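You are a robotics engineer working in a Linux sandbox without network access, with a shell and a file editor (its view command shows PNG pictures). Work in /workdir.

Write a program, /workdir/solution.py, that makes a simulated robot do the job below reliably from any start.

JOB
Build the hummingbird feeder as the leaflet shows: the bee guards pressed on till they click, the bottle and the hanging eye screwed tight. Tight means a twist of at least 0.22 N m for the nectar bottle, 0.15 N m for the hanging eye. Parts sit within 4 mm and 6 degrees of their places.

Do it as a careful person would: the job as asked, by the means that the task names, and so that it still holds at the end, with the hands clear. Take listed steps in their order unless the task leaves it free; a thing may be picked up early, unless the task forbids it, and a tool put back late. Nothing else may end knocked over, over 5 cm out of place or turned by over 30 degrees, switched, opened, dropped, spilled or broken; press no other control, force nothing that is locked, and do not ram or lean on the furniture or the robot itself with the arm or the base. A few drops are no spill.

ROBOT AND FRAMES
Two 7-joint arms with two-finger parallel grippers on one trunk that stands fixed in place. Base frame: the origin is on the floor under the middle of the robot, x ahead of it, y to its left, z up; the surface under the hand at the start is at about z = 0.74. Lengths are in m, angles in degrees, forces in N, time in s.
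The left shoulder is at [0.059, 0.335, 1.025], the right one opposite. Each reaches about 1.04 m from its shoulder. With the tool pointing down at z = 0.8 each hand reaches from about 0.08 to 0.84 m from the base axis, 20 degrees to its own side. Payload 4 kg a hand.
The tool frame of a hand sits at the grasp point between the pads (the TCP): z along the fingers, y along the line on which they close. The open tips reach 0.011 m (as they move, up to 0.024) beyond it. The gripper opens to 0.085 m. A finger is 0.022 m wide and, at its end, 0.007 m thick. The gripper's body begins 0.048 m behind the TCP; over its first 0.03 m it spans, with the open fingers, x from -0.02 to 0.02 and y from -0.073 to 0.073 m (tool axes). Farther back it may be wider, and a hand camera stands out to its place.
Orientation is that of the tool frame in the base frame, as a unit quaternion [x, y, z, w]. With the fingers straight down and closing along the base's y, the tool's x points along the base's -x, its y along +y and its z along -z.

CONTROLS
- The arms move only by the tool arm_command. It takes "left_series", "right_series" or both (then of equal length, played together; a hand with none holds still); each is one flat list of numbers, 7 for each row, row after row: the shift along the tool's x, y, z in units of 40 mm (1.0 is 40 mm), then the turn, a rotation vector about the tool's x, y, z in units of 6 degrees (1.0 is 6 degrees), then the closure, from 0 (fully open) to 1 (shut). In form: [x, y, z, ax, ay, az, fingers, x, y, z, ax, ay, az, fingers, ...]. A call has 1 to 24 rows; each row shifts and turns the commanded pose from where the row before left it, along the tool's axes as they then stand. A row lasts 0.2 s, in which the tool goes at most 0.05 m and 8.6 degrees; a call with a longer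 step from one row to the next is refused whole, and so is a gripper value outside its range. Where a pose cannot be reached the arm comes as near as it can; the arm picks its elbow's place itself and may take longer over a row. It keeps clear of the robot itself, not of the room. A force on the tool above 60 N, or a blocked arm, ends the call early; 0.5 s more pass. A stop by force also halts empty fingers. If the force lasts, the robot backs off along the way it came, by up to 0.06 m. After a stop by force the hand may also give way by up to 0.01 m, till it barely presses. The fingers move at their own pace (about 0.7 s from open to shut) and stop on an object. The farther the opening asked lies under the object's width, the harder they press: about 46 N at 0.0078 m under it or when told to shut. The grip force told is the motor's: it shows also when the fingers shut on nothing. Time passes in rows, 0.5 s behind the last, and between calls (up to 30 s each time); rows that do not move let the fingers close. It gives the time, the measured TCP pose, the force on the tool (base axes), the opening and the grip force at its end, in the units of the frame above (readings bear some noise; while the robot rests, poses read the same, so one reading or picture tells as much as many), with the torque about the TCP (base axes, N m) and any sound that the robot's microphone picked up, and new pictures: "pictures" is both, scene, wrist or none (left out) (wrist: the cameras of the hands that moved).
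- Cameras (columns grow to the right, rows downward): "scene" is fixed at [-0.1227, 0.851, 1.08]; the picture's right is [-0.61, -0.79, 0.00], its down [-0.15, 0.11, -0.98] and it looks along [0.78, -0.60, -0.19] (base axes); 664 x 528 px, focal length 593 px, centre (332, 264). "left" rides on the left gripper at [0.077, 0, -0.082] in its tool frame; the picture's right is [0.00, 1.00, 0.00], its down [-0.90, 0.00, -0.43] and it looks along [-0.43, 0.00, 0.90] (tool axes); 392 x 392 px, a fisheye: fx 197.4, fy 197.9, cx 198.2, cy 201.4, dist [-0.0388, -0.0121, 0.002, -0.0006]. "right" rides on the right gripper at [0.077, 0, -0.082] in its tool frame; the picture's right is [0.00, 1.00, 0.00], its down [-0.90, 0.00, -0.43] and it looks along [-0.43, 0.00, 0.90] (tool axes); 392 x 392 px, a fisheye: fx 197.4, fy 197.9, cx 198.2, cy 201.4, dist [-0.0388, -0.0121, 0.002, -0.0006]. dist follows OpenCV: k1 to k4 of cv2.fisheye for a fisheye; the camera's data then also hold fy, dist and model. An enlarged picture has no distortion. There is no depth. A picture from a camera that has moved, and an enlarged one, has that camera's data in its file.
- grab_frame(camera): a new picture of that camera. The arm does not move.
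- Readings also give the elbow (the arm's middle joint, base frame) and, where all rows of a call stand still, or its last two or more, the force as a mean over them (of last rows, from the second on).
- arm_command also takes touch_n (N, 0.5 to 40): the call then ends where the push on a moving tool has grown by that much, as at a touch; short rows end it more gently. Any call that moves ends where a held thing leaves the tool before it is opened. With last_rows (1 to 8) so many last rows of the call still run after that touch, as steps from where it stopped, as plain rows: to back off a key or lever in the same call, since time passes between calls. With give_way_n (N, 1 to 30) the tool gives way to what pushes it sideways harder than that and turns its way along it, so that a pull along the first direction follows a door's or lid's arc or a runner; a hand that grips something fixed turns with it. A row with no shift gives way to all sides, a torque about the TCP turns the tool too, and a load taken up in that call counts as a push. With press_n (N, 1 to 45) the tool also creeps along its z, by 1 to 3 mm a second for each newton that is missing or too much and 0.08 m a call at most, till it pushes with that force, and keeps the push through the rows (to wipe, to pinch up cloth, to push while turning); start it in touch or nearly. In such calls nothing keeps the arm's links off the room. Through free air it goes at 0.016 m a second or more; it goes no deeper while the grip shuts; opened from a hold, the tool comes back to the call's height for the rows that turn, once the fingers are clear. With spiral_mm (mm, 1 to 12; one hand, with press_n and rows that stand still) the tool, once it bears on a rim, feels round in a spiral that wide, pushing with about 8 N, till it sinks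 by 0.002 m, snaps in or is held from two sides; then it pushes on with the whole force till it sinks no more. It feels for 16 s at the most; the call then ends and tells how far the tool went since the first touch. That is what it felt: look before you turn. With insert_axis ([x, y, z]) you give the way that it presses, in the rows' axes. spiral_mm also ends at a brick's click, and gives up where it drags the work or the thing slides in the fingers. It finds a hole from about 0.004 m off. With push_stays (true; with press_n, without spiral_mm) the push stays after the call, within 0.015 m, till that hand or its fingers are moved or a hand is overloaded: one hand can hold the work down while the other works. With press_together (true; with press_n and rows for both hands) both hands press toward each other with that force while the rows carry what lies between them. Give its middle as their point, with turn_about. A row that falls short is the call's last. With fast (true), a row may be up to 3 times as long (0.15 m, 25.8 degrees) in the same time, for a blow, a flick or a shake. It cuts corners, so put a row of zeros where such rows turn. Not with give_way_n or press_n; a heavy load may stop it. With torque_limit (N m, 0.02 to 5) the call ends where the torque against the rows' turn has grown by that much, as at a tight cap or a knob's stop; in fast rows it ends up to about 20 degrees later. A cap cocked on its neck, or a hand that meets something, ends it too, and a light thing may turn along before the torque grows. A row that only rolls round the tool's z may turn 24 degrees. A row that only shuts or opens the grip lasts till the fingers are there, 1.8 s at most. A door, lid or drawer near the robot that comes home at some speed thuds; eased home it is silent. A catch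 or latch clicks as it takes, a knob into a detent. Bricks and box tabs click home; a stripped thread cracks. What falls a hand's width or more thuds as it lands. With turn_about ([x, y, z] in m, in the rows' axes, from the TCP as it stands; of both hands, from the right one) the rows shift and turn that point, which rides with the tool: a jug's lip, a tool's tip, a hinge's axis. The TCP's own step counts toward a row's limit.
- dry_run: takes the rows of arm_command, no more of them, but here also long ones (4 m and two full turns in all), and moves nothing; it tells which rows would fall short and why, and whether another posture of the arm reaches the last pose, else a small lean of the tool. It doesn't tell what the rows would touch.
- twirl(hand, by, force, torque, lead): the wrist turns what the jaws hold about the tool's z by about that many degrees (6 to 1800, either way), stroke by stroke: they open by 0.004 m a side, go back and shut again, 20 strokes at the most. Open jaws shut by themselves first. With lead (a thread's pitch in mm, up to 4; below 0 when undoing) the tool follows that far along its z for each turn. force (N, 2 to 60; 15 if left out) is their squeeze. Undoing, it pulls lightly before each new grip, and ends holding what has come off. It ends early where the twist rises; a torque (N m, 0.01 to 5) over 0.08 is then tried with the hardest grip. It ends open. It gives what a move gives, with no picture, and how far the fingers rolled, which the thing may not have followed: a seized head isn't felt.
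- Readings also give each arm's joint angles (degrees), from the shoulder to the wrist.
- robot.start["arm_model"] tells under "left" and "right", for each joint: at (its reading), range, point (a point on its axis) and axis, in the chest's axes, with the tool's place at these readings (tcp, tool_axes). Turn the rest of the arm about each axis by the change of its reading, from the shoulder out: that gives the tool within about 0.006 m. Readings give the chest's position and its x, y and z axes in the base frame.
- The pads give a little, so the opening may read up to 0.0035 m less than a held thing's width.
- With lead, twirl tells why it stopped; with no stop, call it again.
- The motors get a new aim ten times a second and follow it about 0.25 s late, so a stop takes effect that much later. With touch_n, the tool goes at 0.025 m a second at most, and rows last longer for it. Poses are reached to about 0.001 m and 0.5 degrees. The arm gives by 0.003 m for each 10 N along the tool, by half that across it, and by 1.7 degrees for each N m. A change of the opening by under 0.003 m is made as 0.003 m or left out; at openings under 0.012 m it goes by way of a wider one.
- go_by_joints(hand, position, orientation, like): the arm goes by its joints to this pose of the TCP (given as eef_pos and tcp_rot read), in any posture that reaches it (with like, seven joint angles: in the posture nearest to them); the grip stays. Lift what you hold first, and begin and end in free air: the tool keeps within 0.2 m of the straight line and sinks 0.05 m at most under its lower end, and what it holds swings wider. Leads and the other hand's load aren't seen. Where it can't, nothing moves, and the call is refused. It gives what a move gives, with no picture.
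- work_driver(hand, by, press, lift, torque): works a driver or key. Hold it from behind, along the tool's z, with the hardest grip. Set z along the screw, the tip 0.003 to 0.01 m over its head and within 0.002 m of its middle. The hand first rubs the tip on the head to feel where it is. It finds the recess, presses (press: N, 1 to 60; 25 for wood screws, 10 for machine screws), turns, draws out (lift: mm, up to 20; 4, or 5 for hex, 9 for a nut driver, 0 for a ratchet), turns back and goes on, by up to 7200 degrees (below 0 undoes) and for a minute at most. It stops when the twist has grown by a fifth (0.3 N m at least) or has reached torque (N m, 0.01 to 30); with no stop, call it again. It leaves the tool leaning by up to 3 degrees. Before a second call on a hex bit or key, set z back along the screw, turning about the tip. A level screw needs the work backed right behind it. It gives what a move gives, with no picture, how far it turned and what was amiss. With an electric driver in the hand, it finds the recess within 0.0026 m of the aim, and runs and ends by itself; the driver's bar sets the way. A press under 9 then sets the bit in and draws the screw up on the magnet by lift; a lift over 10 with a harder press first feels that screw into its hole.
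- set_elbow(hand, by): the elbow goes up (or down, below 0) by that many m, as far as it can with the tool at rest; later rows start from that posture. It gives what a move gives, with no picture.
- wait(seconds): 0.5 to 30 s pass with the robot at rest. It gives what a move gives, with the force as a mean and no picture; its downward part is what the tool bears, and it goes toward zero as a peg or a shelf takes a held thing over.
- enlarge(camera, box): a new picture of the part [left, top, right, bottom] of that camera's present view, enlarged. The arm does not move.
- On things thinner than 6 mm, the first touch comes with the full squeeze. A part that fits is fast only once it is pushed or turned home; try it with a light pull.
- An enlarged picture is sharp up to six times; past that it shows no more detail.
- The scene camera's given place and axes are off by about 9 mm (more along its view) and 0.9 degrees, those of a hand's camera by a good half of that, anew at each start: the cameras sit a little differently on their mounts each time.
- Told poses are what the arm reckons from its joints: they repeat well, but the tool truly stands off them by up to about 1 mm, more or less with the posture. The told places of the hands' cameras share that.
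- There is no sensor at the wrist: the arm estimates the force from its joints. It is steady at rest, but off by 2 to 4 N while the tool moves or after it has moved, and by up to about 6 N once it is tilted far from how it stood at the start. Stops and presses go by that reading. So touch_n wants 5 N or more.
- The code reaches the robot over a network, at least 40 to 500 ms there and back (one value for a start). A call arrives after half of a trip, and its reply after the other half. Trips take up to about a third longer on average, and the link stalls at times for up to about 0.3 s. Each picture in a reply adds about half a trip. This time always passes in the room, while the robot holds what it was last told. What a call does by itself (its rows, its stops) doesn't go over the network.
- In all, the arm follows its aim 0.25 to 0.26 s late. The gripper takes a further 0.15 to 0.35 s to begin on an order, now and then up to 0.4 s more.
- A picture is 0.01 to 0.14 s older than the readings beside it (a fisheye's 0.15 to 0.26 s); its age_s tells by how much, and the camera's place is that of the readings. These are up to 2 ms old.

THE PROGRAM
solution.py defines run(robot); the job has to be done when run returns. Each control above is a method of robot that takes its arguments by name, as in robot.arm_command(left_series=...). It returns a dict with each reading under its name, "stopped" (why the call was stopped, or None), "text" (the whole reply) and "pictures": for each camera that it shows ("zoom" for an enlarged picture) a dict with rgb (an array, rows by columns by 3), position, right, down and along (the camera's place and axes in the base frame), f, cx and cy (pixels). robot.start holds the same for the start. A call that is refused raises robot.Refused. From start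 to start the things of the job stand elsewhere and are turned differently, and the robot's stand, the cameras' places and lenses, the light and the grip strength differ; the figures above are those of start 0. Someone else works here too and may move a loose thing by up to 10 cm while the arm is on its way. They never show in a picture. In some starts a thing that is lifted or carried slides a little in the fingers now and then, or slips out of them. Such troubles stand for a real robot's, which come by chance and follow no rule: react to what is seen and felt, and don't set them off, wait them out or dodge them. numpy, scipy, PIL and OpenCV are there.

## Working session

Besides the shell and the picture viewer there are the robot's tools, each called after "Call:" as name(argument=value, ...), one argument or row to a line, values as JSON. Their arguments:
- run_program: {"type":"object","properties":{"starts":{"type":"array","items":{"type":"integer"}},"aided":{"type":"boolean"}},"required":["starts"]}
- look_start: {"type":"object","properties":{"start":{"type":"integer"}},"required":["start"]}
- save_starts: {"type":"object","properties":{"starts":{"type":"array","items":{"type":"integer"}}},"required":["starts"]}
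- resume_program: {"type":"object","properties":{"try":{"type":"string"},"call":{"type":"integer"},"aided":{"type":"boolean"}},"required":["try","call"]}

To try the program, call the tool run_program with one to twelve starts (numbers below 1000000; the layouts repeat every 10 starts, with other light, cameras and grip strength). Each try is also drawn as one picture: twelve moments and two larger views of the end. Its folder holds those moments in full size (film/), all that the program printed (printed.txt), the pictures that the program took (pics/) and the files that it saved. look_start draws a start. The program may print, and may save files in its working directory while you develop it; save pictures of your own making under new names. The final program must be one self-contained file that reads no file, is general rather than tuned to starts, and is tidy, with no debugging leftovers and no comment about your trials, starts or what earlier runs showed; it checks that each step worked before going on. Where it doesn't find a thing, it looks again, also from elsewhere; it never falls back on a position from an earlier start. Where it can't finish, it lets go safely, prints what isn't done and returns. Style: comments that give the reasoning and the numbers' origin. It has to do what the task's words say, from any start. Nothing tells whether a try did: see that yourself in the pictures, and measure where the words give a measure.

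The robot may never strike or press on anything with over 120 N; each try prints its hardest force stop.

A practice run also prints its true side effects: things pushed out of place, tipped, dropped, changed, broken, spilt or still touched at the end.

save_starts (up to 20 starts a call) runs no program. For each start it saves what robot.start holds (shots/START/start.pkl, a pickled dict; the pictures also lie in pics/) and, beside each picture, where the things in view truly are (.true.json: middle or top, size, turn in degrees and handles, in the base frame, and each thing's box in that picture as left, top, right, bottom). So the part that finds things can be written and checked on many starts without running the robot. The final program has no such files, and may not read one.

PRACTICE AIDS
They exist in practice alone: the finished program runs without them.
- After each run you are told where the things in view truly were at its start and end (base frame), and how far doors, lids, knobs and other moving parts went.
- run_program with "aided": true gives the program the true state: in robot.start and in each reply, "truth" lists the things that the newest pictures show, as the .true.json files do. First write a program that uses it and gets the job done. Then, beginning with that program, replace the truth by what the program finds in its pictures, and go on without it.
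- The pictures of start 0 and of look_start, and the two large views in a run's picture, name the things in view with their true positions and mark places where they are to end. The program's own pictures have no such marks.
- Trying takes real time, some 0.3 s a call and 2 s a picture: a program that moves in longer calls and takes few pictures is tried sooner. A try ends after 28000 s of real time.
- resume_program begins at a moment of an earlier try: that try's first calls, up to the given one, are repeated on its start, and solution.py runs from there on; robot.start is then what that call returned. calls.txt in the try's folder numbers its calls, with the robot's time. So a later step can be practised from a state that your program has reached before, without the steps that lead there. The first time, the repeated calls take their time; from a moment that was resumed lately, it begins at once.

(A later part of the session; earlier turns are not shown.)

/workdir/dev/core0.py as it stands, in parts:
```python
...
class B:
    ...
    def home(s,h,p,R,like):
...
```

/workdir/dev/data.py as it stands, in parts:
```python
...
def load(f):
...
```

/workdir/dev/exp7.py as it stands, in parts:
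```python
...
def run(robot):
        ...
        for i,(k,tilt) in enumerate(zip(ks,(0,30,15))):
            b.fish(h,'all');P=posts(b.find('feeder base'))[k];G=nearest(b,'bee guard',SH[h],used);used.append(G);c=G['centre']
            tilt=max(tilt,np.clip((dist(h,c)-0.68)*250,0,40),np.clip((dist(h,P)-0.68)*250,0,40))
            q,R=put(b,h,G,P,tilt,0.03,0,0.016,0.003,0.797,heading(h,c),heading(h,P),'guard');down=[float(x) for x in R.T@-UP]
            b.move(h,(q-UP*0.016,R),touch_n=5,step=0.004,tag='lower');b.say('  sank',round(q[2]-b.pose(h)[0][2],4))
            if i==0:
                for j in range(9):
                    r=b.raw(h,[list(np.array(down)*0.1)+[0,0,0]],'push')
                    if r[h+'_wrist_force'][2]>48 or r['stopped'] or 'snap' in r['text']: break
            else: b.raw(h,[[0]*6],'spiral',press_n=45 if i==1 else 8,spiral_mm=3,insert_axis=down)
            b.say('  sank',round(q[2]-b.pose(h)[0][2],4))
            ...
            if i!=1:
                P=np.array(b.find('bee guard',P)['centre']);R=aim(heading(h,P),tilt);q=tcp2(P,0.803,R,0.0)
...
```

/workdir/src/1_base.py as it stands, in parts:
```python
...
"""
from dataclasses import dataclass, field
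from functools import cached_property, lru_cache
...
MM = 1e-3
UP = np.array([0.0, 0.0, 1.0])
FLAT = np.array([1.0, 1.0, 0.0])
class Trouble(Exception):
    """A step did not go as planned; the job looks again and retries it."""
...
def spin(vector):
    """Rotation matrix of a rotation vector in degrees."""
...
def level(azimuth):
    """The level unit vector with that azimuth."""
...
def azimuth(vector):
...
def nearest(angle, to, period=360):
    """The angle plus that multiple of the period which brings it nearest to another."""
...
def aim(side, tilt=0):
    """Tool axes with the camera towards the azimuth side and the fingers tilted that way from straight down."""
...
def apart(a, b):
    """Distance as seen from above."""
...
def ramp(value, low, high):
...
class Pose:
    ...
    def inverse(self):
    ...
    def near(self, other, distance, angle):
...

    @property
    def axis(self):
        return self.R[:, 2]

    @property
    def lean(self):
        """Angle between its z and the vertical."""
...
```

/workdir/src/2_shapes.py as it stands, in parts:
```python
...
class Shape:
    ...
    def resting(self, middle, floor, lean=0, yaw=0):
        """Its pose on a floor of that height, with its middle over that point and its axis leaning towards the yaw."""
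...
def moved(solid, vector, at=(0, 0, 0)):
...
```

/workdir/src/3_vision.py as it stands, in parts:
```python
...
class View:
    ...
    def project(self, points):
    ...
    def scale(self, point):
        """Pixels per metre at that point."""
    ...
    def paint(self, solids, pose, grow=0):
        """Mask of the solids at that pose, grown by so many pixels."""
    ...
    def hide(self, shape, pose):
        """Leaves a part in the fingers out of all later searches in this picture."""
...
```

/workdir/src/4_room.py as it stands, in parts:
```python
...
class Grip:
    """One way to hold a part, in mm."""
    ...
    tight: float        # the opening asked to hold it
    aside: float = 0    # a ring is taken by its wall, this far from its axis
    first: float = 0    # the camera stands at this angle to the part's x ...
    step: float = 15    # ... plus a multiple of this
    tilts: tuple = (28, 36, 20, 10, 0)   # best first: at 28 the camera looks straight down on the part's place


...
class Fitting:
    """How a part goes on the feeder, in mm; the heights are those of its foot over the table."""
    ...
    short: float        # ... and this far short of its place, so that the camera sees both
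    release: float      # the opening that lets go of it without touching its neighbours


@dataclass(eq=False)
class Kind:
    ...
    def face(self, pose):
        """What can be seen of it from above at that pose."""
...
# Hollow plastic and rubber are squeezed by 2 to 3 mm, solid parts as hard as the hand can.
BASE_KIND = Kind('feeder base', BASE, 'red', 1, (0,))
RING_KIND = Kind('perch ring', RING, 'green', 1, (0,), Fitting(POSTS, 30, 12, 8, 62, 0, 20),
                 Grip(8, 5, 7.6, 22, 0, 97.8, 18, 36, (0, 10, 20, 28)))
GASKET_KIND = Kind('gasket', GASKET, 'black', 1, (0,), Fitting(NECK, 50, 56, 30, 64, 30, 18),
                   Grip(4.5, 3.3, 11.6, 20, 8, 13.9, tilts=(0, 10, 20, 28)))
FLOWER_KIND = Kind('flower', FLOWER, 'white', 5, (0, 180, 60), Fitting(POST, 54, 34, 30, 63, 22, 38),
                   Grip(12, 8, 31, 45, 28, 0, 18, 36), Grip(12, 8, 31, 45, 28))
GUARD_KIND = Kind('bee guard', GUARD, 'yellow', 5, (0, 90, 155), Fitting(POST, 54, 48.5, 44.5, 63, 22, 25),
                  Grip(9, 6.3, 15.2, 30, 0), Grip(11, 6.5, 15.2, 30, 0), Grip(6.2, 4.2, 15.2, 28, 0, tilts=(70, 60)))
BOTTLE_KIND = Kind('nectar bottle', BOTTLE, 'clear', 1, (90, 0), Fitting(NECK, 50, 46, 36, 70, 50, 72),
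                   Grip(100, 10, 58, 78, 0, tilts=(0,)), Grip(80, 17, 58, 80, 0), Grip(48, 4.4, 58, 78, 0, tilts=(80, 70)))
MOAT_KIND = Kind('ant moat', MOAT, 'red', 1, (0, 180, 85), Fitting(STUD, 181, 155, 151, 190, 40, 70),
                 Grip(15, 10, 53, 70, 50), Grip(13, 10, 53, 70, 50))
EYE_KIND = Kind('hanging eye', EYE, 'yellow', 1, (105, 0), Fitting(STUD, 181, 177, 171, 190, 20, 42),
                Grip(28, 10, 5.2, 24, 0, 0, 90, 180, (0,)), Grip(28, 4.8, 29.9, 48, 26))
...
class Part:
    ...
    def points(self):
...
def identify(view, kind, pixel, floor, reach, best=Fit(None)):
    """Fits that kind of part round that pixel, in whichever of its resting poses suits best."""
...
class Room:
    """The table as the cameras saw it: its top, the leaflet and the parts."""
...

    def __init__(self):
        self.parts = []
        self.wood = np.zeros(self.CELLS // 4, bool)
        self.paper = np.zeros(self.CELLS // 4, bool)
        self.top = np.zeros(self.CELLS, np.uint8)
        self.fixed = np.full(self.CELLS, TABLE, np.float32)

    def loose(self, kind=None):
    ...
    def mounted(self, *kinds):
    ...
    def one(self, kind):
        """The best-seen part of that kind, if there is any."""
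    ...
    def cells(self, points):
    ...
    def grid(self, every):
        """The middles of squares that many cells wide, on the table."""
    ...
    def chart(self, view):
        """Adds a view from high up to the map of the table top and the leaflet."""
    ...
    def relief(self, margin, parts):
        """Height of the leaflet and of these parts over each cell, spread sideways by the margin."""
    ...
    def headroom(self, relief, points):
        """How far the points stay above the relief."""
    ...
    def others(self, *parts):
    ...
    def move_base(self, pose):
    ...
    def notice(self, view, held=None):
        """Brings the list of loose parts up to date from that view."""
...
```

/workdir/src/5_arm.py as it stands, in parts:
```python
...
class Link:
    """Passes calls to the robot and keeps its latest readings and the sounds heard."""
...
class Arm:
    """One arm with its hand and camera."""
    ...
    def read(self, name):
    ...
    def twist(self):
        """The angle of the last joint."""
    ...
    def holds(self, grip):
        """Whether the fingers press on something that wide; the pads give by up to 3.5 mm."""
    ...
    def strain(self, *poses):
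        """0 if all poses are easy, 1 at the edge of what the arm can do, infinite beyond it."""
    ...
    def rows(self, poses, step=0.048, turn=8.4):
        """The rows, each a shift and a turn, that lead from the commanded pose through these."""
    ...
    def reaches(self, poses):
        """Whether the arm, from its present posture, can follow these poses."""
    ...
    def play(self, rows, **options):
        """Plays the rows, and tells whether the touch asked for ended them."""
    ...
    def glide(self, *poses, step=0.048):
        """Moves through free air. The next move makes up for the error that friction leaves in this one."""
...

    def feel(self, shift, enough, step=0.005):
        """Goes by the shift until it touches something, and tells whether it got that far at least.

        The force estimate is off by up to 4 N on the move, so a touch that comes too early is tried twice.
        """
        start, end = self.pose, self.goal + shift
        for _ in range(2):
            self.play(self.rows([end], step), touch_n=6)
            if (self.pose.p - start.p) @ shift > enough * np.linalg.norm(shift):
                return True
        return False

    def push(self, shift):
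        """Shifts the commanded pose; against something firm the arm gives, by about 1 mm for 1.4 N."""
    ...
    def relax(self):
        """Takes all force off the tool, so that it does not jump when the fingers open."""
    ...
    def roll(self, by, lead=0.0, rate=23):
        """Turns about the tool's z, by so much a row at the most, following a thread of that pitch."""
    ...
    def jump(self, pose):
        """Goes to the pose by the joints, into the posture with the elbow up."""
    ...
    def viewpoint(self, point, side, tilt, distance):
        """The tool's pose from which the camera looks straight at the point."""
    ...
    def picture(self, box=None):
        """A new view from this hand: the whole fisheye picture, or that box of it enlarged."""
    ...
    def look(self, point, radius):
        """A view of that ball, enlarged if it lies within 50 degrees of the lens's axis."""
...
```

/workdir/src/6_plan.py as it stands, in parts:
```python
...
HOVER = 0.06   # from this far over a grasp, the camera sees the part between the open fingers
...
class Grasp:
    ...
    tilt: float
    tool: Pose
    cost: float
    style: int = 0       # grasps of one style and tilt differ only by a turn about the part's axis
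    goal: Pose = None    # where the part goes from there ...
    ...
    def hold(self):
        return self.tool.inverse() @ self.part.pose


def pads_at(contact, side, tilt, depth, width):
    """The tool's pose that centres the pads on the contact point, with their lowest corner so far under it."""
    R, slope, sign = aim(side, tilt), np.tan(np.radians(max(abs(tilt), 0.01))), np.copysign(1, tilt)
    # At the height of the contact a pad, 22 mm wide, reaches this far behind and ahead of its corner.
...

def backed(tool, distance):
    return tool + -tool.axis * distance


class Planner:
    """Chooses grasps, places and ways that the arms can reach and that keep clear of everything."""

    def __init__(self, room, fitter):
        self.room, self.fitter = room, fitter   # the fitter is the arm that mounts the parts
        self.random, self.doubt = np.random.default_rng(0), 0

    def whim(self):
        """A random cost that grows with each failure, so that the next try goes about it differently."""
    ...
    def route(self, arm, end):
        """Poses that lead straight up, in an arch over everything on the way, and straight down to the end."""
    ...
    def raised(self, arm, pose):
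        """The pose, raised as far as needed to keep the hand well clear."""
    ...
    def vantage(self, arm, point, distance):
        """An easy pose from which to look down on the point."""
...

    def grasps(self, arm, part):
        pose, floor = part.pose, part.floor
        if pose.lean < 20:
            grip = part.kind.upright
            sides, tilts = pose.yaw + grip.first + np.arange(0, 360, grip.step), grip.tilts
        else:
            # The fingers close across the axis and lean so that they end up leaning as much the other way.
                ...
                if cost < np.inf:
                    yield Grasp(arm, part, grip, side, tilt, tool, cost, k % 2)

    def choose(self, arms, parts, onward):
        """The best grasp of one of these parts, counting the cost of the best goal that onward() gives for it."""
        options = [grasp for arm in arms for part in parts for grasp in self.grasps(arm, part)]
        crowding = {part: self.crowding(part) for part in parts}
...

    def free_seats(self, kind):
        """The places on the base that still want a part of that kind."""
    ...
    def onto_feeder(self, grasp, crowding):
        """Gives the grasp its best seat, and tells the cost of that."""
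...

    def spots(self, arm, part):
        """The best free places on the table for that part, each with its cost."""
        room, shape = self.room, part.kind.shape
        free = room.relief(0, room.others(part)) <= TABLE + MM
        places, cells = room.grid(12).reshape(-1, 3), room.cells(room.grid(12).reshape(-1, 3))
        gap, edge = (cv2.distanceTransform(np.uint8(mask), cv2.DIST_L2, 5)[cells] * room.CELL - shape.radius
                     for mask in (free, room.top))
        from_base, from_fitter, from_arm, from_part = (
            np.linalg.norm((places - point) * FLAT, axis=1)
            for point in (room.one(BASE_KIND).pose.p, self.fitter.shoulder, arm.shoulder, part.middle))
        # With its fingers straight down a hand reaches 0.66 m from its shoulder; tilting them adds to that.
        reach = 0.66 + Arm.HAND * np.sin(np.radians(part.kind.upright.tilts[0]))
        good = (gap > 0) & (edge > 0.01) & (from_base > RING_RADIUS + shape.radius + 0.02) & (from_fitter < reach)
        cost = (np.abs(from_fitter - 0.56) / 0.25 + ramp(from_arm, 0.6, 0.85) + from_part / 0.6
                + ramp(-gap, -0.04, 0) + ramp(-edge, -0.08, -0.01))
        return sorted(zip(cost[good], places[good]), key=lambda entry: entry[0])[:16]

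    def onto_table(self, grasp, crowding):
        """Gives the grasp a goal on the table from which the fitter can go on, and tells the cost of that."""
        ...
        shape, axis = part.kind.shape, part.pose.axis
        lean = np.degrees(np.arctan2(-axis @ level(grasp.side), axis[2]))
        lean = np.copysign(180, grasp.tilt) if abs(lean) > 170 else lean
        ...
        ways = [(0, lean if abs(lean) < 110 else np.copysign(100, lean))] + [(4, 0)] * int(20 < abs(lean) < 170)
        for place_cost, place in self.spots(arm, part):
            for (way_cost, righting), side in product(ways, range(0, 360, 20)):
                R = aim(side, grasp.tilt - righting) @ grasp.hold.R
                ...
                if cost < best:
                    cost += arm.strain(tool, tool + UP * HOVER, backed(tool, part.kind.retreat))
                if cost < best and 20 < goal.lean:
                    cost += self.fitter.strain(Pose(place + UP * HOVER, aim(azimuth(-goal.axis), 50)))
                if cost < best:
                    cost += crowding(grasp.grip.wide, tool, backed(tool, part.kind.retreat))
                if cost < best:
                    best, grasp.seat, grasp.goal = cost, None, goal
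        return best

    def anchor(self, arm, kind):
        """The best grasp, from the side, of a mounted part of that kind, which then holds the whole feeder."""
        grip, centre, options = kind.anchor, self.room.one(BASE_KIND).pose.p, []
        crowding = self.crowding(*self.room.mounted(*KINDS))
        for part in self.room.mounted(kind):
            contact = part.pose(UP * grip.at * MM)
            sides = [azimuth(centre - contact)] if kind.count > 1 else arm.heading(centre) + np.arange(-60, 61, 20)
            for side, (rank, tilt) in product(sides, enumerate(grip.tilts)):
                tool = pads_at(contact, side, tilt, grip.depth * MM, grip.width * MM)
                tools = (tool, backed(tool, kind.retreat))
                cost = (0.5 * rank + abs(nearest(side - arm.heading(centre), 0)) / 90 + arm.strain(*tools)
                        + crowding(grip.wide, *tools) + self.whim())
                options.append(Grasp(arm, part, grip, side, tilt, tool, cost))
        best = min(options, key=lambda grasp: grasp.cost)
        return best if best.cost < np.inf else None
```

```bash
cd /workdir; cat > src/7_job.py <<'E'
# ---------------------------------------------------------------- handling

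class Hands:
    """Finding, taking and putting down. The left hand mounts; the right one fetches from afar and holds."""
    # Four enlargements that together cover the table in front of a hand, in fisheye pixels.
    TILES = [(79, 116, 208, 253), (93, 43, 207, 134), (188, 116, 318, 253), (190, 43, 304, 134)]

    def __init__(self, robot):
        self.link, self.room = Link(robot), Room()
        self.left, self.right = Arm(self.link, 'left'), Arm(self.link, 'right')
        self.plan = Planner(self.room, self.left)

    @property
    def base(self):
        return self.room.one(BASE_KIND)

    def go(self, arm, end):
        if arm.goal.near(end, 0.015, 12):
            if not arm.goal.near(end, 0.0025, 2):
                arm.glide(end)
            return
        way = self.plan.route(arm, end)
        if not arm.reaches(way):
            # A stop in free air, with the elbow up and the wrist unwound, opens most ways.
            hub = Pose(np.array([0.46, 0.33 * arm.side, 1.05]), aim(0, 10))
            ways = [self.plan.route(arm, hub)] + [[arm.goal + UP * rise] for rise in (0.25, 0.15, 0.08)]
            way = next(filter(arm.reaches, ways), None)
            if way:
                arm.glide(*way)
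                arm.jump(hub)
            way = self.plan.route(arm, end)
            if not arm.reaches(way):
                raise Trouble(f'the {arm.name} hand finds no way')
        arm.glide(*way)

    def park(self, arm):
        self.go(arm, Pose(np.array([0.4, 0.56 * arm.side, 1.0]), aim(20 * arm.side)))

    def travel(self, arm, end):
        """Goes there once the other hand, unless it holds something, is out of the way."""
        other = self.right if arm is self.left else self.left
        if other.grasp is None:
            self.park(other)
        self.go(arm, end)

    def scan(self, arm):
        return [arm.picture(box) for box in self.TILES] + [arm.picture()]

    def take_in(self, views):
        for view in views:
            self.room.chart(view)
        for view in sorted(views, key=lambda view: view.lens is not None):   # the sharp ones first
            self.room.notice(view)

    def survey(self):
        """Maps the table and corrects the places of both hand cameras."""
        self.room.forget()
        self.left.jump(lookout(0.5, 0.42))
        self.right.jump(lookout(0.5, -0.2))
        views = {arm: self.scan(arm) for arm in (self.left, self.right)}
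        self.take_in(views[self.left] + views[self.right])
        self.calibrate(self.right)
        self.travel(self.left, lookout(0.5, 0.14))
        views[self.left] += self.scan(self.left)
        self.take_in(views[self.left][-5:])
        self.calibrate(self.left)
        self.room.forget()
        for arm, seen in views.items():
            for view in seen:
                view.mount(arm.mount)
        self.take_in(views[self.left] + views[self.right])
        self.find(BASE_KIND)
        self.base.seat = Pose(np.zeros(3))

    def calibrate(self, arm):
        """Sees one flat part from near and far and from opposite sides; only the true mount makes them agree."""
        marks = [part for part in self.room.loose(FLOWER_KIND) + self.room.loose(GASKET_KIND) if part.pose.lean < 20]
        marks.sort(key=lambda part: abs(apart(part.middle, arm.shoulder) - 0.5) + 0.08 * (part.kind is GASKET_KIND))
        for mark in marks:
            shape, heading = mark.kind.shape, arm.heading(mark.middle)
            poses = [self.plan.raised(arm, arm.viewpoint(mark.middle + aside * level(heading), heading + side, 0, far))
                     for side, far, aside in ((-90, 0.27, 0.05), (-90, 0.15, 0), (90, 0.15, 0), (90, 0.27, -0.07))]
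            if arm.strain(*poses) == np.inf:
                continue
            views = [arm.look(mark.middle, 0.06)]
            for pose in poses:
                self.go(arm, pose)
                views.append(arm.look(mark.middle, 0.04))
            fits = [fit(view, shape, mark.pose, 0.022, range(0, 72, 12) if shape.period else (0,)) for view in views]
            fits, mount = [found for found in fits if found.support > 0.45], arm.mount
            if len(fits) < 4:
                self.room.notice(arm.picture())
                continue
            pose = fits[-1].pose
            for _ in range(3):
                mount, pose, miss = calibrate([found.edges for found in fits], pose, mount)
                fits = [fit(found.edges.view, shape, pose, 0.003) for found in fits]
                fits = [found for found in fits if found.support > 0.4]
                if len(fits) < 4:
                    break
            if len(fits) >= 4 and miss < 1.5:
                arm.mount = mount
                return
        raise Trouble(f'the {arm.name} camera could not be checked')

    def find(self, kind):
        """The loose parts of that kind. If none is known, both hands look over the table from ever new places."""
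        for x, y in product((0.52, 0.63), (0.14, 0.45, -0.15, -0.4)):
            if self.room.loose(kind):
                break
            arm = self.left if y > 0 else self.right
            self.travel(arm, lookout(x, y + 0.08 * self.plan.whim()))
            self.take_in(self.scan(arm))
        parts = self.room.loose(kind)
        if not parts:
            raise Trouble(f'no {kind.name} is to be seen')
        return [part for part in parts if part.floor > TABLE + 0.005] or parts   # first what lies on the feeder

    def overlook(self, point):
        """Looks at that place and round it from higher up."""
        arm = self.left if apart(point, self.left.shoulder) < apart(point, self.right.shoulder) + 0.2 else self.right
        self.travel(arm, self.plan.vantage(arm, point, 0.3))
        if apart(point, self.base.pose.p) < 0.2:
            self.track(arm)
        self.room.notice(arm.look(point, 0.14))
        self.room.notice(arm.picture())

    def locate(self, arm, reach=0.012):
        """Finds the feeder in a new picture, by its ring once that is on, and tells whether it did."""
        guide = (self.room.mounted(RING_KIND) or [self.base])[0]
        view = arm.look(guide.middle, guide.kind.shape.radius + reach)
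        if arm.load:
            view.hide(arm.load.kind.shape, arm.pose @ arm.hold)
        for part in self.room.mounted(BOTTLE_KIND, MOAT_KIND):
            view.hidden |= view.paint(part.kind.shape.pieces, part.pose, 2)
        found = fit(view, guide.kind.shape, guide.pose, reach, range(-36, 36, 6))
        if found.support < 0.45 or found.seen < 40:
            return False
        self.room.move_base(found.pose @ guide.seat.inverse())
        return True

    def track(self, arm):
        """Finds the feeder from where the hand is, or else from higher up and as far off as it may have been moved."""
        if not self.locate(arm):
            self.go(arm, self.plan.vantage(arm, self.base.middle, 0.3))
            self.locate(arm, 0.11)
            if not self.locate(arm, 0.02):
                raise Trouble('the feeder is not where it was')

    def confirm(self, arm, part):
        """Measures the part from close by, and notes whatever else has changed round it."""
        kind = part.kind
        if part.floor > TABLE + 0.005:
            self.track(arm)
        self.room.notice(arm.picture())
        if part in self.room.parts:
            view = arm.look(part.middle, kind.shape.radius + 0.015)
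            if part.seat is not None:
                found = fit(view, kind.face(part.pose), part.pose, 0.004, range(-90, 90, 15))
            else:
                # A long part that lies half under the hand could be taken the wrong way round afresh.
                known = fit(view, kind.shape, part.pose, 0.01) if kind.leans[0] and part.pose.lean > 20 else Fit(None)
                found = identify(view, kind, view.project(part.middle), part.floor, 0.012, known)
            if found.support > 0.4:
                part.pose, part.sharpness = found.pose, view.scale(part.middle)
                return
            if part.seat is None:
                self.room.parts.remove(part)
        raise Trouble(f'the {kind.name} is not where it was seen')

    def take(self, parts, decide):
        """Takes one of the parts as decide() plans it, before and after a close look. Gives the grasp, or None."""
        grasp = decide(parts)
        for _ in range(4):
            if grasp is None:
                return None
            arm, part, planned = grasp.arm, grasp.part, grasp.tool
            arm.asked = grasp.grip.wide * MM
            self.travel(arm, planned + UP * HOVER)
            self.confirm(arm, part)
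            grasp = decide([part])
            if grasp and grasp.arm is arm and grasp.tool.near(planned, 0.012, 12):
                self.close(grasp, grasp.tool + UP * HOVER)
                arm.load, arm.hold = part, arm.pose.inverse() @ part.pose
                arm.hold.p[1] = grasp.hold.p[1]   # the fingers centre it
                return grasp
        raise Trouble(f'the {part.kind.name} looks different each time')

    def close(self, grasp, start):
        """Feels its way from the start to the grasp and shuts the fingers."""
        arm, name = grasp.arm, grasp.part.kind.name
        arm.asked = grasp.grip.wide * MM
        self.travel(arm, start)
        if abs(arm.opening - arm.asked) > 0.004:
            arm.grip(arm.asked)
        arm.grasp = grasp
        if not arm.feel(grasp.tool, 0.003):
            raise Trouble(f'the fingers met something on their way to the {name}')
        arm.grip(grasp.grip.tight * MM)
        if not arm.holds(grasp.grip):
            raise Trouble(f'the fingers missed the {name}')

    def let_go(self, arm):
        """Opens the fingers and draws them back."""
        grip, part = arm.grasp.grip, arm.grasp.part
        on_feeder = part.seat is not None and grip is part.kind.upright
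        arm.relax()
        arm.load = None
        arm.grip((part.kind.fitting.release if on_feeder else grip.wide) * MM)
        arm.grasp = None
        arm.glide(withdrawn(arm.goal, part.kind))

    def set_down(self, grasp):
        arm, part = grasp.arm, grasp.part
        tool = grasp.goal @ arm.hold.inverse()
        self.travel(arm, tool + UP * 0.015)
        arm.feel(tool + -UP * 0.004, 0.007, 0.004)
        lean = min(part.kind.leans, key=lambda lean: abs(lean - grasp.goal.lean))
        yaw = azimuth(grasp.goal.axis) if lean else grasp.goal.yaw
        part.pose, part.sharpness = part.kind.shape.resting(grasp.goal(part.kind.shape.middle), TABLE, lean, yaw), 0
        self.let_go(arm)

    def free(self, arm):
        """Gets the hand empty and clear, whatever it was doing. A loose part goes back on the table."""
        part = arm.load
        if part and part.seat is None:
            if not arm.holds(arm.grasp.grip):
                self.room.parts.remove(part)   # it fell, and has to be found anew
                arm.load = None
            else:
                part.pose = arm.pose @ arm.hold
                grasp = Grasp(arm, part, arm.grasp.grip, arm.pose, 0)
                if self.plan.onto_table(grasp, self.plan.crowding(part)) < np.inf:
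                    return self.set_down(grasp)
                arm.feel(arm.goal + -UP * (part.floor - TABLE + 0.005), np.inf)
                part.pose = arm.pose @ arm.hold
        if arm.grasp:
            self.let_go(arm)

    def recover(self):
        """Frees both hands and looks at the place where the step went wrong."""
        busy = min((self.left, self.right), key=lambda arm: (arm.grasp is None, arm.pose.p[2]))
        place = busy.pose.p * FLAT + UP * TABLE
        for arm in (self.right, self.left):
            for _ in range(4):
                with suppress(Trouble):
                    self.free(arm)
                    break
        if self.left.grasp is None and self.right.grasp is None and self.room.mounted(BASE_KIND):
            with suppress(Trouble):
                self.overlook(place)


def lookout(x, y):
    return Pose(np.array([x, y, 1.04]), aim(0, 25))


# --------------------------------------------------------------------- job

@dataclass(frozen=True)
class Thread:
    pitch: float
    angle: float     # from the first touch to the seat
    twist: float     # N m aimed at
    steps: tuple     # degrees between two readings, far from that twist and near it
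    anchor: Kind     # the part by which the other hand holds the feeder


# The arm's torque readings scatter by 0.1 N m, so both twists lie that much twice over above what is asked.
# Held by a guard the feeder gives some 70 degrees for each N m; held by the bottle it is far stiffer.
THREADS = {BOTTLE_KIND: Thread(0.003, 720, 0.5, (5, 2), GUARD_KIND),
           EYE_KIND: Thread(0.001, 1440, 0.38, (1.5, 0.5), BOTTLE_KIND)}


class Job(Hands):
    PATIENCE = 9   # failures in a row before it gives up
    NUDGES = [(0, 0), (0, 0), (1.3, 0), (-1.3, 0), (0, 1.3), (0, -1.3)]   # mm, for a part that stands on the rim

    def build(self):
        """Works through the leaflet, and gives the kinds of part that are not done."""
        steps = [(BASE_KIND, self.begin), (RING_KIND, self.fit_ring), (GASKET_KIND, self.fit_gasket),
                 (FLOWER_KIND, self.fit_flower), (GUARD_KIND, self.fit_guard), (BOTTLE_KIND, self.fit_bottle),
                 (MOAT_KIND, self.fit_moat), (EYE_KIND, self.fit_eye)]
        for index, (kind, step) in enumerate(steps):
            while sum(part.done for part in self.room.mounted(kind)) < kind.count:
                try:
                    step()
                    self.plan.doubt = 0
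                except Trouble as trouble:
                    print(f'{kind.name}: {trouble}')
                    self.plan.doubt += 1
                    self.recover()
                    if self.plan.doubt >= self.PATIENCE or self.left.grasp or self.right.grasp:
                        return [kind for kind, _ in steps[index:]]
        return []

    def begin(self):
        self.survey()
        self.base.done = True

    def relocate(self, parts):
        """Moves one of these parts to a free place on the table."""
        grasp = self.take(parts, self.plan.relocation)
        if grasp is None:
            raise Trouble('a part that is in the way cannot be moved')
        self.set_down(grasp)

    def fetch(self, kind):
        """Gets a part of that kind into the left hand, upright and fit for a seat, and gives the grasp."""
        for _ in range(6):
            parts = self.find(kind)
            grasp = self.take(parts, self.plan.next_move)
            if grasp is None:   # they are hemmed in
                self.relocate([other for other in self.room.loose() for part in parts if other not in parts
                               and apart(other.middle, part.middle) < other.kind.shape.radius + 0.1])
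            elif grasp.seat is None:
                self.set_down(grasp)
            else:
                return grasp
        raise Trouble('it cannot be brought to the feeder')

    def make_room(self):
        """Clears the table where the feeder stands and where it is to stand, as far out as its ring."""
        for _ in range(8):
            parts = [part for part in self.room.loose() if part.kind is not RING_KIND and self.plan.in_berth(part)]
            if not parts:
                return
            self.relocate(parts)

    def draw_near(self, limit):
        """Slides the feeder to within that distance of the left shoulder, where the upright hand reaches over it."""
        arm = self.left
        if apart(self.base.pose.p, arm.shoulder) < limit:
            return
        self.make_room()
        self.travel(arm, self.plan.vantage(arm, self.base.middle, 0.22))
        self.track(arm)
        self.hold_feeder(arm, BOTTLE_KIND if self.room.mounted(BOTTLE_KIND) else BASE_KIND)
        shift = self.plan.berth(limit - 0.008) - self.base.pose.p
        arm.glide(arm.goal + shift, step=0.008)
        self.room.move_base(self.base.pose + shift)
        self.let_go(arm)
        self.track(arm)

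    def hold_feeder(self, arm, kind):
        grasp = self.plan.anchor(arm, kind)
        if grasp is None:
            raise Trouble(f'the {arm.name} hand cannot get hold of the feeder')
        self.close(grasp, withdrawn(grasp.tool, kind))

    def line_up(self, grasp):
        """Holds the part just short of its seat, measures both in one picture and gives the seat's pose."""
        arm, kind = grasp.arm, grasp.part.kind
        fitting = kind.fitting
        for _ in range(3):
            goal = self.base.pose @ grasp.seat
            tool = goal @ arm.hold.inverse() + UP * (fitting.clear - fitting.seat) * MM
            start = tool + -level(tool.yaw) * fitting.short * MM
            self.travel(arm, start)
            self.track(arm)
            if not (self.base.pose @ grasp.seat).near(goal, 0.008, 8):
                self.plan.onto_feeder(grasp, self.plan.crowding(grasp.part))
            elif arm.goal.near(start, 0.01, 10):
                break
        else:
            raise Trouble('the feeder does not stay in its place')
        held, guess = arm.pose @ arm.hold, Pose(self.base.pose(grasp.seat.p * FLAT), self.base.pose.R)
        shape = kind.face(held)
        ends = held(shape.middle), guess(fitting.spigot.middle)
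        view = arm.look(sum(ends) / 2, np.linalg.norm(ends[0] - ends[1]) / 2 + shape.radius + 0.005)
        # The wide ring may droop in the fingers; the other parts keep the height and lean at which they were taken.
        spread = [0.005, 0.005, 0.003, 3, 3, 3] if kind is RING_KIND else None
        found = fit(view, shape, held, 0.003 if kind is EYE_KIND else 0.006, spread=spread)
        if found.support < 0.35 or not arm.holds(grasp.grip):
            raise Trouble('it has slid in the fingers')
        arm.hold = arm.pose.inverse() @ found.pose
        view.hide(kind.shape, found.pose)
        spigot = fit(view, fitting.spigot, guess, 0.005 if fitting.spigot is STUD else 0.0035)
        pose = spigot.pose if spigot.support > 0.35 else guess
        return pose @ Pose(grasp.seat.p * UP, grasp.seat.R)

    def insert(self, arm, goal, fitting):
        """Lowers the part onto that seat, and tells whether it went on."""
        def at(height):
            return goal.p * FLAT + UP * (TABLE + height * MM)

        arm.glide(*(Pose(at(height), goal.R) @ arm.hold.inverse() for height in (fitting.clear, fitting.top + 5)),
                  step=0.02)
        # A joint that reverses sticks for a moment and throws the hand off by up to 1 mm, so it is set right on the way.
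        for height in (fitting.top + 3, fitting.top + 1.5):
            arm.glide(arm.goal + (at(height) - arm.pose(arm.hold.p)))
        end = arm.goal + -UP * (arm.pose(arm.hold.p) - at(fitting.entered - 10))[2]
        return arm.feel(end, 0.01, 0.0025 if fitting.entered - fitting.seat < 8 < 14 - fitting.top + fitting.entered else 0.004)

    def put_on(self, kind):
        """Fetches a part and sets it on its seat. The left hand still holds it."""
        grasp = self.fetch(kind)
        arm, part = grasp.arm, grasp.part
        for nudge in self.NUDGES:
            goal = self.line_up(grasp) + aim(arm.goal.yaw) @ [*nudge, 0] * MM
            self.link.sounds = ''
            if self.insert(arm, goal, kind.fitting):
                part.seat, part.pose = grasp.seat, self.base.pose @ grasp.seat
                return part
            arm.glide(arm.goal + UP * 0.01)
        raise Trouble('it does not go on')

    def check(self, part):
        """Looks whether the part sits in its place. If not, it counts as loose again."""
        arm, kind = self.left, part.kind
        self.track(arm)
        view = arm.look(part.middle, kind.shape.radius + 0.012)
        found = fit(view, kind.shape, part.pose, 0.005, range(-36, 36, 6) if kind.shape.period else (0,))
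        if found.support > 0.35 and found.pose.near(part.pose, 0.004, 4):
            part.done = True
            return
        part.seat, part.sharpness = None, 0
        if found.support > 0.35:
            part.pose = found.pose
        raise Trouble('it does not sit right')

    def press(self, arm, limit):
        """Pushes down, giving way sideways, until something clicks or the push reaches the limit in N."""
        for depth in [0.01] + [0.004] * 12:
            force = arm.read('wrist_force')
            if 'snap' in self.link.sounds or force[2] > limit:
                break
            arm.push(force * FLAT * 0.3 * MM * (force[2] > 10) - UP * depth)
        arm.relax()
        return 'snap' in self.link.sounds

    def touch_down(self, point, opening):
        """Brings the left fingertips, that far apart, down on what lies at the point; tells the height they stop at."""
        arm = self.left
        tools = [pads_at(point + UP * 0.003, arm.heading(point), tilt, 0.003, opening) for tilt in (0, 10, 20, 30)]
        tool = next((tool for tool in tools if arm.strain(tool, tool + UP * 0.04) < 0.8), tools[-1])
        arm.asked = opening
        self.travel(arm, tool + UP * 0.025)
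        arm.grip(opening)
        arm.feel(tool + -UP * 0.004, 0.007)
        return arm.pose.p[2] - tool.p[2]

    def fit_ring(self):
        ring = self.room.one(RING_KIND)
        if ring is None or ring.seat is None:
            self.make_room()
            ring = self.put_on(RING_KIND)
            self.let_go(self.left)
        # From now on the ring shows where the feeder is, so its place on the base is measured with care.
        self.travel(self.left, self.plan.vantage(self.left, self.base.middle, 0.22))
        self.track(self.left)
        view = self.left.look(self.base.middle, RING_RADIUS + 0.005)
        rim, posts = fit(view, RING, ring.pose, 0.004), fit(view, POSTS, self.base.pose, 0.004, range(-36, 36, 3))
        if min(rim.support, posts.support) < 0.35:
            raise Trouble('the ring and the posts are not seen clearly')
        self.base.pose, ring.pose, ring.seat = posts.pose, rim.pose, posts.pose.inverse() @ rim.pose
        if abs(nearest(ring.seat.yaw, 0, 72)) > 3.5:
            ring.seat = None
            raise Trouble('its spokes are not in line with the posts')
        ring.done = True

    def fit_gasket(self):
        if not self.room.mounted(GASKET_KIND):
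            self.draw_near(0.65)
            self.put_on(GASKET_KIND)
            self.let_go(self.left)
        # It was let go at the top of the neck and may have caught on the thread; fingers astride the neck push it home.
        gasket = self.room.one(GASKET_KIND)
        self.track(self.left)
        if self.touch_down(gasket.pose(UP * 0.006), 0.033) > 0.003:
            self.press(self.left, 15)
        self.left.glide(self.left.goal + UP * 0.05)
        self.check(gasket)

    def fit_flower(self):
        flower = next((part for part in self.room.mounted(FLOWER_KIND) if not part.done), None)
        if flower is None:
            flower = self.put_on(FLOWER_KIND)
            self.let_go(self.left)
        self.check(flower)

    def fit_guard(self):
        arm = self.left
        guard = next((part for part in self.room.mounted(GUARD_KIND) if not part.done), None)
        if guard is None:
            guard = self.put_on(GUARD_KIND)
            guard.done = self.press(arm, 44)   # more would slide it through the fingers
            self.let_go(arm)
        if not guard.done:
            self.travel(arm, self.plan.vantage(arm, guard.middle, 0.18))
            self.check(guard)
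            guard.done, self.link.sounds = False, ''
            self.touch_down(guard.pose(UP * 0.016), 0)
            guard.done = self.press(arm, 50)   # the arm stops itself at 60 N
            arm.glide(arm.goal + UP * 0.03)
        if not guard.done:
            raise Trouble('it does not click')

    def fit_moat(self):
        if not self.room.mounted(MOAT_KIND):
            self.put_on(MOAT_KIND)
            self.let_go(self.left)
        self.check(self.room.one(MOAT_KIND))

    def fit_bottle(self):
        self.screw_on(BOTTLE_KIND)

    def fit_eye(self):
        self.screw_on(EYE_KIND)

    def screw_on(self, kind):
        self.draw_near(0.666)
        if not self.room.mounted(kind):
            self.put_on(kind)
        elif not self.take(self.room.mounted(kind), self.plan.in_place):
            raise Trouble('it cannot be taken hold of again')
        part = self.left.load
        self.run_down(part)
        self.hold_feeder(self.right, THREADS[kind].anchor)
        self.tighten(part)
        height = (self.left.pose(self.left.hold.p)[2] - TABLE) / MM
        part.done = height < kind.fitting.seat + 3
        part.seat = Pose(part.seat.p, self.base.pose.R.T @ spin(UP * (self.left.pose @ self.left.hold).yaw))
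        self.room.move_base(self.base.pose)
        self.let_go(self.left)
        self.let_go(self.right)
        if not part.done:
            raise Trouble('it is tight, but not down on its seat')

    def regrip(self, part):
        """Takes a new hold half a turn back, and bears on the thread with a few N."""
        arm = self.left
        arm.push(UP * (arm.pose.p - arm.goal.p)[2])
        held = arm.pose @ arm.hold
        arm.grip(part.kind.fitting.release * MM)
        arm.roll(-180)
        arm.grip(0)
        if not arm.holds(arm.grasp.grip):
            raise Trouble('the fingers missed it')
        arm.hold = arm.pose.inverse() @ held
        arm.push(-UP * 0.003)

    def run_down(self, part):
        """Screws the part on with one hand until it seats, which shows by the light feeder turning along."""
        arm, thread = self.left, THREADS[part.kind]
        arm.push(-UP * 0.003)
        while part.wound < thread.angle - 61:
            if arm.twist > 70:
                self.regrip(part)
            by = min(thread.angle - 60 - part.wound, 100 - arm.twist)
            arm.roll(by, thread.pitch)
            part.wound += by
        # The rest goes slowly: a jerk would turn the loose ring and flowers on the base.
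        self.locate(arm)
        for _ in range(18):
            if arm.twist > 80:
                self.regrip(part)
            before = self.base.pose.yaw
            arm.roll(30, thread.pitch, 6)
            part.wound += 30
            if self.locate(arm) and nearest(self.base.pose.yaw - before, 0, 72) < -8:
                if arm.twist > 50:
                    self.regrip(part)
                    self.locate(arm)
                return
        raise Trouble('its thread does not take')

    def tighten(self, part):
        """Turns on in small steps, against the right hand, until both arms feel the twist."""
        arm, holder, thread = self.left, self.right, THREADS[part.kind]

        def borne():
            lever = holder.pose.p - arm.pose.p
            return -holder.read('torque')[2] - np.cross(lever, holder.read('wrist_force'))[2]

        zero, twists, turned = borne(), [(0, 0)] * 4, 0
        while turned < 150:
            if arm.twist > 140:
                self.regrip(part)
            step = thread.steps[int(np.mean(twists[-2:]) > 0.6 * thread.twist)]
            arm.roll(step, thread.pitch)
            turned += step
            twists.append((arm.read('torque')[2], borne() - zero))
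            turning, holding = np.mean(twists[-4:], axis=0)
            if turning > thread.twist and (holding > 0.7 * thread.twist or turning > 1.5 * thread.twist):
                return
        raise Trouble('it does not get tight')


def run(robot):
    job = Job(robot)
    undone = job.build()
    for arm in (job.right, job.left):
        with suppress(Trouble):
            job.park(arm)
    print('Not done: ' + ', '.join(kind.name for kind in undone) if undone else 'The feeder is built.')
E
python - <<'E'
def sub(f,a,b):
    s=open(f).read(); assert s.count(a)==1,(f,a,s.count(a)); open(f,'w').write(s.replace(a,b))
f='/workdir/src/6_plan.py'
sub(f,'''    side: float
    tilt: float
    tool: Pose
    cost: float
''','''    tool: Pose
    cost: float
''')
sub(f,'''        return self.tool.inverse() @ self.part.pose
''','''        return self.tool.inverse() @ self.part.pose

    @property
    def tilt(self):
        return round(float(np.degrees(np.arctan2(self.tool.R[2, 0], -self.tool.R[2, 2]))))
''')
sub(f,'''def backed(tool, distance):
    return tool + -tool.axis * distance
''','''def withdrawn(tool, kind):
    """Where the fingers are clear of that kind of part: straight up, or back along themselves if they lie flat."""
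    return tool + (UP * 0.04 if tool.lean > 140 else -tool.axis * (0.035 + kind.shape.radius / 2))
''')
sub(f,'''    def grasps(self, arm, part):
        pose, floor = part.pose, part.floor
        if pose.lean < 20:
            grip = part.kind.upright
            sides, tilts = pose.yaw + grip.first + np.arange(0, 360, grip.step), grip.tilts
''','''    def grasps(self, arm, part, more_tilts):
        pose, floor = part.pose, part.floor
        if pose.lean < 20:
            grip = part.kind.upright
            sides, tilts = pose.yaw + grip.first + np.arange(0, 360, grip.step), grip.tilts + more_tilts
''')
sub(f,"yield Grasp(arm, part, grip, side, tilt, tool, cost, k % 2)","yield Grasp(arm, part, grip, tool, cost, k % 2)")
sub(f,"def choose(self, arms, parts, onward):","def choose(self, arms, parts, onward, more_tilts=()):")
sub(f,"for grasp in self.grasps(arm, part)]","for grasp in self.grasps(arm, part, more_tilts)]")
sub(f,'''    def __init__(self, room, fitter):
        self.room, self.fitter = room, fitter   # the fitter is the arm that mounts the parts
''','''    def __init__(self, room, fitter, helper):
        self.room, self.fitter, self.helper = room, fitter, helper   # the fitter is the arm that mounts the parts
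''')
sub(f,'''    def free_seats(self, kind):''','''    def next_move(self, parts):
        """Takes one of the parts to the feeder, or else to where that can be done. Some failures ask for the latter."""
        upright = [part for part in parts if part.pose.lean < 20]
        return self.choose([self.fitter], upright, self.onto_feeder) or self.relocation(parts)

    def relocation(self, parts):
        """Takes one of the parts to a free place, with either hand and leaning far out if need be."""
        for part in sorted(parts, key=lambda part: apart(part.middle, self.fitter.shoulder) + 0.3 * self.whim()):
            grasp = self.choose([self.fitter, self.helper], [part], self.onto_table, (32, 45, 55))
            if grasp:
                return grasp
        return None

    def in_place(self, parts):
        return self.choose([self.fitter], parts, lambda grasp, crowding: 0)

    def berth(self, distance=0.64):
        """Where the feeder stands once it is drawn to within that distance of the fitter's shoulder."""
        place = self.room.one(BASE_KIND).pose.p
        return place - level(self.fitter.heading(place)) * max(0, apart(place, self.fitter.shoulder) - distance)

    def off_berth(self, points):
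        """How far the points lie outside the ring, where the feeder stands or is to stand."""
        places = np.linspace(self.room.one(BASE_KIND).pose.p, self.berth(), 4)
        return np.linalg.norm((points[:, None] - places) * FLAT, axis=-1).min(axis=1) - RING_RADIUS

    def in_berth(self, part):
        # The bottle can be taken from one direction only, and then wants room for a finger.
        return part.floor < TABLE + 0.005 and self.off_berth(part.points).min() < (0.03 if part.kind is BOTTLE_KIND else 0.01)

    def free_seats(self, kind):''')
s=open(f).read()
a=s.index('    def spots(');b=s.index('    def onto_table(')
s=s[:a]+'''    def spots(self, arm, part):
        """The best free places on the table for that part to stand, each with its cost."""
        room, radius = self.room, np.linalg.norm(part.kind.shape.corners * FLAT, axis=1).max()
        places = room.grid(12).reshape(-1, 3)
        gap, edge = (cv2.distanceTransform(np.uint8(mask), cv2.DIST_L2, 5)[room.cells(places)] * room.CELL - radius
                     for mask in (room.relief(0, room.others(part)) < TABLE + MM, room.top))
        from_fitter, from_arm, from_part = (np.linalg.norm((places - point) * FLAT, axis=1)
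                                            for point in (self.fitter.shoulder, arm.shoulder, part.middle))
        # With its fingers straight down a hand reaches 0.66 m from its shoulder; tilting them adds to that.
        reach = 0.66 + Arm.HAND * np.sin(np.radians(part.kind.upright.tilts[0]))
        good = (gap > 0.015) & (edge > 0.04) & (self.off_berth(places) > radius + 0.04) & (from_fitter < reach)
        cost = (np.abs(from_fitter - 0.56) / 0.25 + ramp(from_arm, 0.6, 0.85) + from_part / 0.6
                + ramp(-gap, -0.07, -0.015) + ramp(-edge, -0.11, -0.04))
        return sorted(zip(cost[good], places[good]), key=lambda entry: entry[0])[:16]

'''+s[b:]
open(f,'w').write(s)
sub(f,"-axis @ level(grasp.side)","-axis @ level(grasp.tool.yaw)")
sub(f,'''        for place_cost, place in self.spots(arm, part):
''','''        near = self.room.relief(0.01, self.room.others(part))
        for place_cost, place in self.spots(arm, part):
''')
sub(f,'''                    cost += arm.strain(tool, tool + UP * HOVER, backed(tool, part.kind.retreat))
                if cost < best and 20 < goal.lean:
                    cost += self.fitter.strain(Pose(place + UP * HOVER, aim(azimuth(-goal.axis), 50)))
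                if cost < best:
                    cost += crowding(grasp.grip.wide, tool, backed(tool, part.kind.retreat))
                if cost < best:
''','''                    cost += arm.strain(tool, tool + UP * HOVER, withdrawn(tool, part.kind))
                if cost < best and goal.lean > 20:
                    cost += self.fitter.strain(Pose(place + UP * HOVER, aim(azimuth(-goal.axis), 50)))
                if cost < best:
                    cost += crowding(grasp.grip.wide, tool, withdrawn(tool, part.kind))
                if cost < best and self.room.headroom(near, goal(shape.corners)) > -MM:
''')
s=open(f).read()
a=s.index('    def anchor(')
s=s[:a]+'''    def anchor(self, arm, kind):
        """The best grasp of a mounted part of that kind by which to hold the whole feeder."""
        grip, centre, options = kind.anchor, self.room.one(BASE_KIND).pose.p, []
        for part in self.room.mounted(kind):
            contact, crowding = part.pose(UP * grip.at * MM), self.crowding(part)
            sides = [azimuth(centre - contact)] if kind.count > 1 else arm.heading(centre) + np.arange(-60, 61, 12)
            for side, (rank, tilt) in product(sides, enumerate(grip.tilts)):
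                tool = pads_at(contact, side, tilt, grip.depth * MM, grip.width * MM)
                tools = (tool, withdrawn(tool, kind))
                cost = (0.5 * rank + abs(nearest(side - arm.heading(centre), 0)) / 90 + arm.strain(*tools)
                        + crowding(grip.wide, *tools) + self.whim())
                options.append(Grasp(arm, part, grip, tool, cost))
        best = min(options, key=lambda grasp: grasp.cost)
        return best if best.cost < np.inf else None


'''
open(f,'w').write(s)
f='/workdir/src/4_room.py'
sub(f,'''    @property
    def retreat(self):
        """How far the fingers go back to be well clear of it."""
        return 0.035 + self.shape.radius / 2

''','')
sub(f,"BASE_KIND = Kind('feeder base', BASE, 'red', 1, (0,))","BASE_KIND = Kind('feeder base', BASE, 'red', 1, (0,), anchor=Grip(46, 5, 26, 34, 20, tilts=(20, 10, 28, 36)))")
sub(f,"Grip(48, 4.4, 58, 78, 0, tilts=(80, 70))","Grip(48, 4.4, 58, 78, 0, tilts=(80, 70, 60))")
sub(f,'''    def __init__(self):
        self.parts = []
''','''    def __init__(self):
        self.forget()

    def forget(self):
        self.parts = []
''')
sub(f,'''    release: float      # the opening that lets go of it without touching its neighbours
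''','''    release: float      # the opening that lets go of it without touching its neighbours
    pace: float = 4     # it is lowered by this much a row; a narrow hole wants time to centre it
''')
sub(f,"Fitting(POST, 54, 48.5, 44.5, 63, 22, 25)","Fitting(POST, 54, 48.5, 44.5, 63, 22, 25, 2.5)")
sub(f,"Fitting(STUD, 181, 177, 171, 190, 20, 42)","Fitting(STUD, 181, 177, 171, 190, 20, 42, 2.5)")
f='/workdir/src/7_job.py'
sub(f,"0.0025 if fitting.entered - fitting.seat < 8 < 14 - fitting.top + fitting.entered else 0.004)","fitting.pace * MM)")
sub(f,"Planner(self.room, self.left)","Planner(self.room, self.left, self.right)")
f='/workdir/src/5_arm.py'
sub(f,'''    def feel(self, shift, enough, step=0.005):
        """Goes by the shift until it touches something, and tells whether it got that far at least.

        The force estimate is off by up to 4 N on the move, so a touch that comes too early is tried twice.
        """
        start, end = self.pose, self.goal + shift
        for _ in range(2):
            self.play(self.rows([end], step), touch_n=6)
            if (self.pose.p - start.p) @ shift > enough * np.linalg.norm(shift):
                return True
        return False
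''','''    def feel(self, end, slack, step=0.0049):
        """Goes to the pose until it touches something, and tells whether it came within the slack of it.

        The force estimate is off by up to 4 N on the move, so a touch that comes too early is tried twice.
        """
        line = end.p - self.goal.p
        for _ in range(2):
            self.play(self.rows([end], step), touch_n=6)
            if (end.p - self.pose.p) @ line < slack * np.linalg.norm(line):
                return True
        return False
''')
sub('/workdir/src/1_base.py','from dataclasses import','from contextlib import suppress\nfrom dataclasses import')
E
cat src/[1-7]_*.py > /tmp/sol.py; python -c "exec(open('/tmp/sol.py').read())"; wc /tmp/sol.py; grep -h "fall short\|dry" runs/*/printed.txt runs/*/log.txt 2>/dev/null | head -3 | cut -c1-400; grep -h "force on the tool changed" runs/011_start41/log.txt | head -1 | cut -c130-500
```

```text
 1826 10900 89385 /tmp/sol.py
dry_run real 0.46 clock None None
dry_run real 1.13 clock None None
{'stopped': None, 'text': 'left hand would fall short: row 1 (row 1: joint 6, 7 at its end (1 is at the shoulder); short by 0.002 m and 121.0 degrees; another posture of the arm reaches the last pose)', 'left hand would fall short': 'row 1 (row 1: joint 6, 7 at its end (1 is at the shoulder); short by 0.002 m and 121.0 degrees; another posture of the arm reaches the last pose)', 'truth': [{'name':
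5 stopped in row 2 (left hand): the force on the tool changed by as much as was asked; the commanded pose now lies on the row's line, as far along as the tool got ["stopped in row 2 (left hand): the force on the tool changed by as much as was asked; the commanded pose now lies on the row's line, as far along as the tool got"]
```

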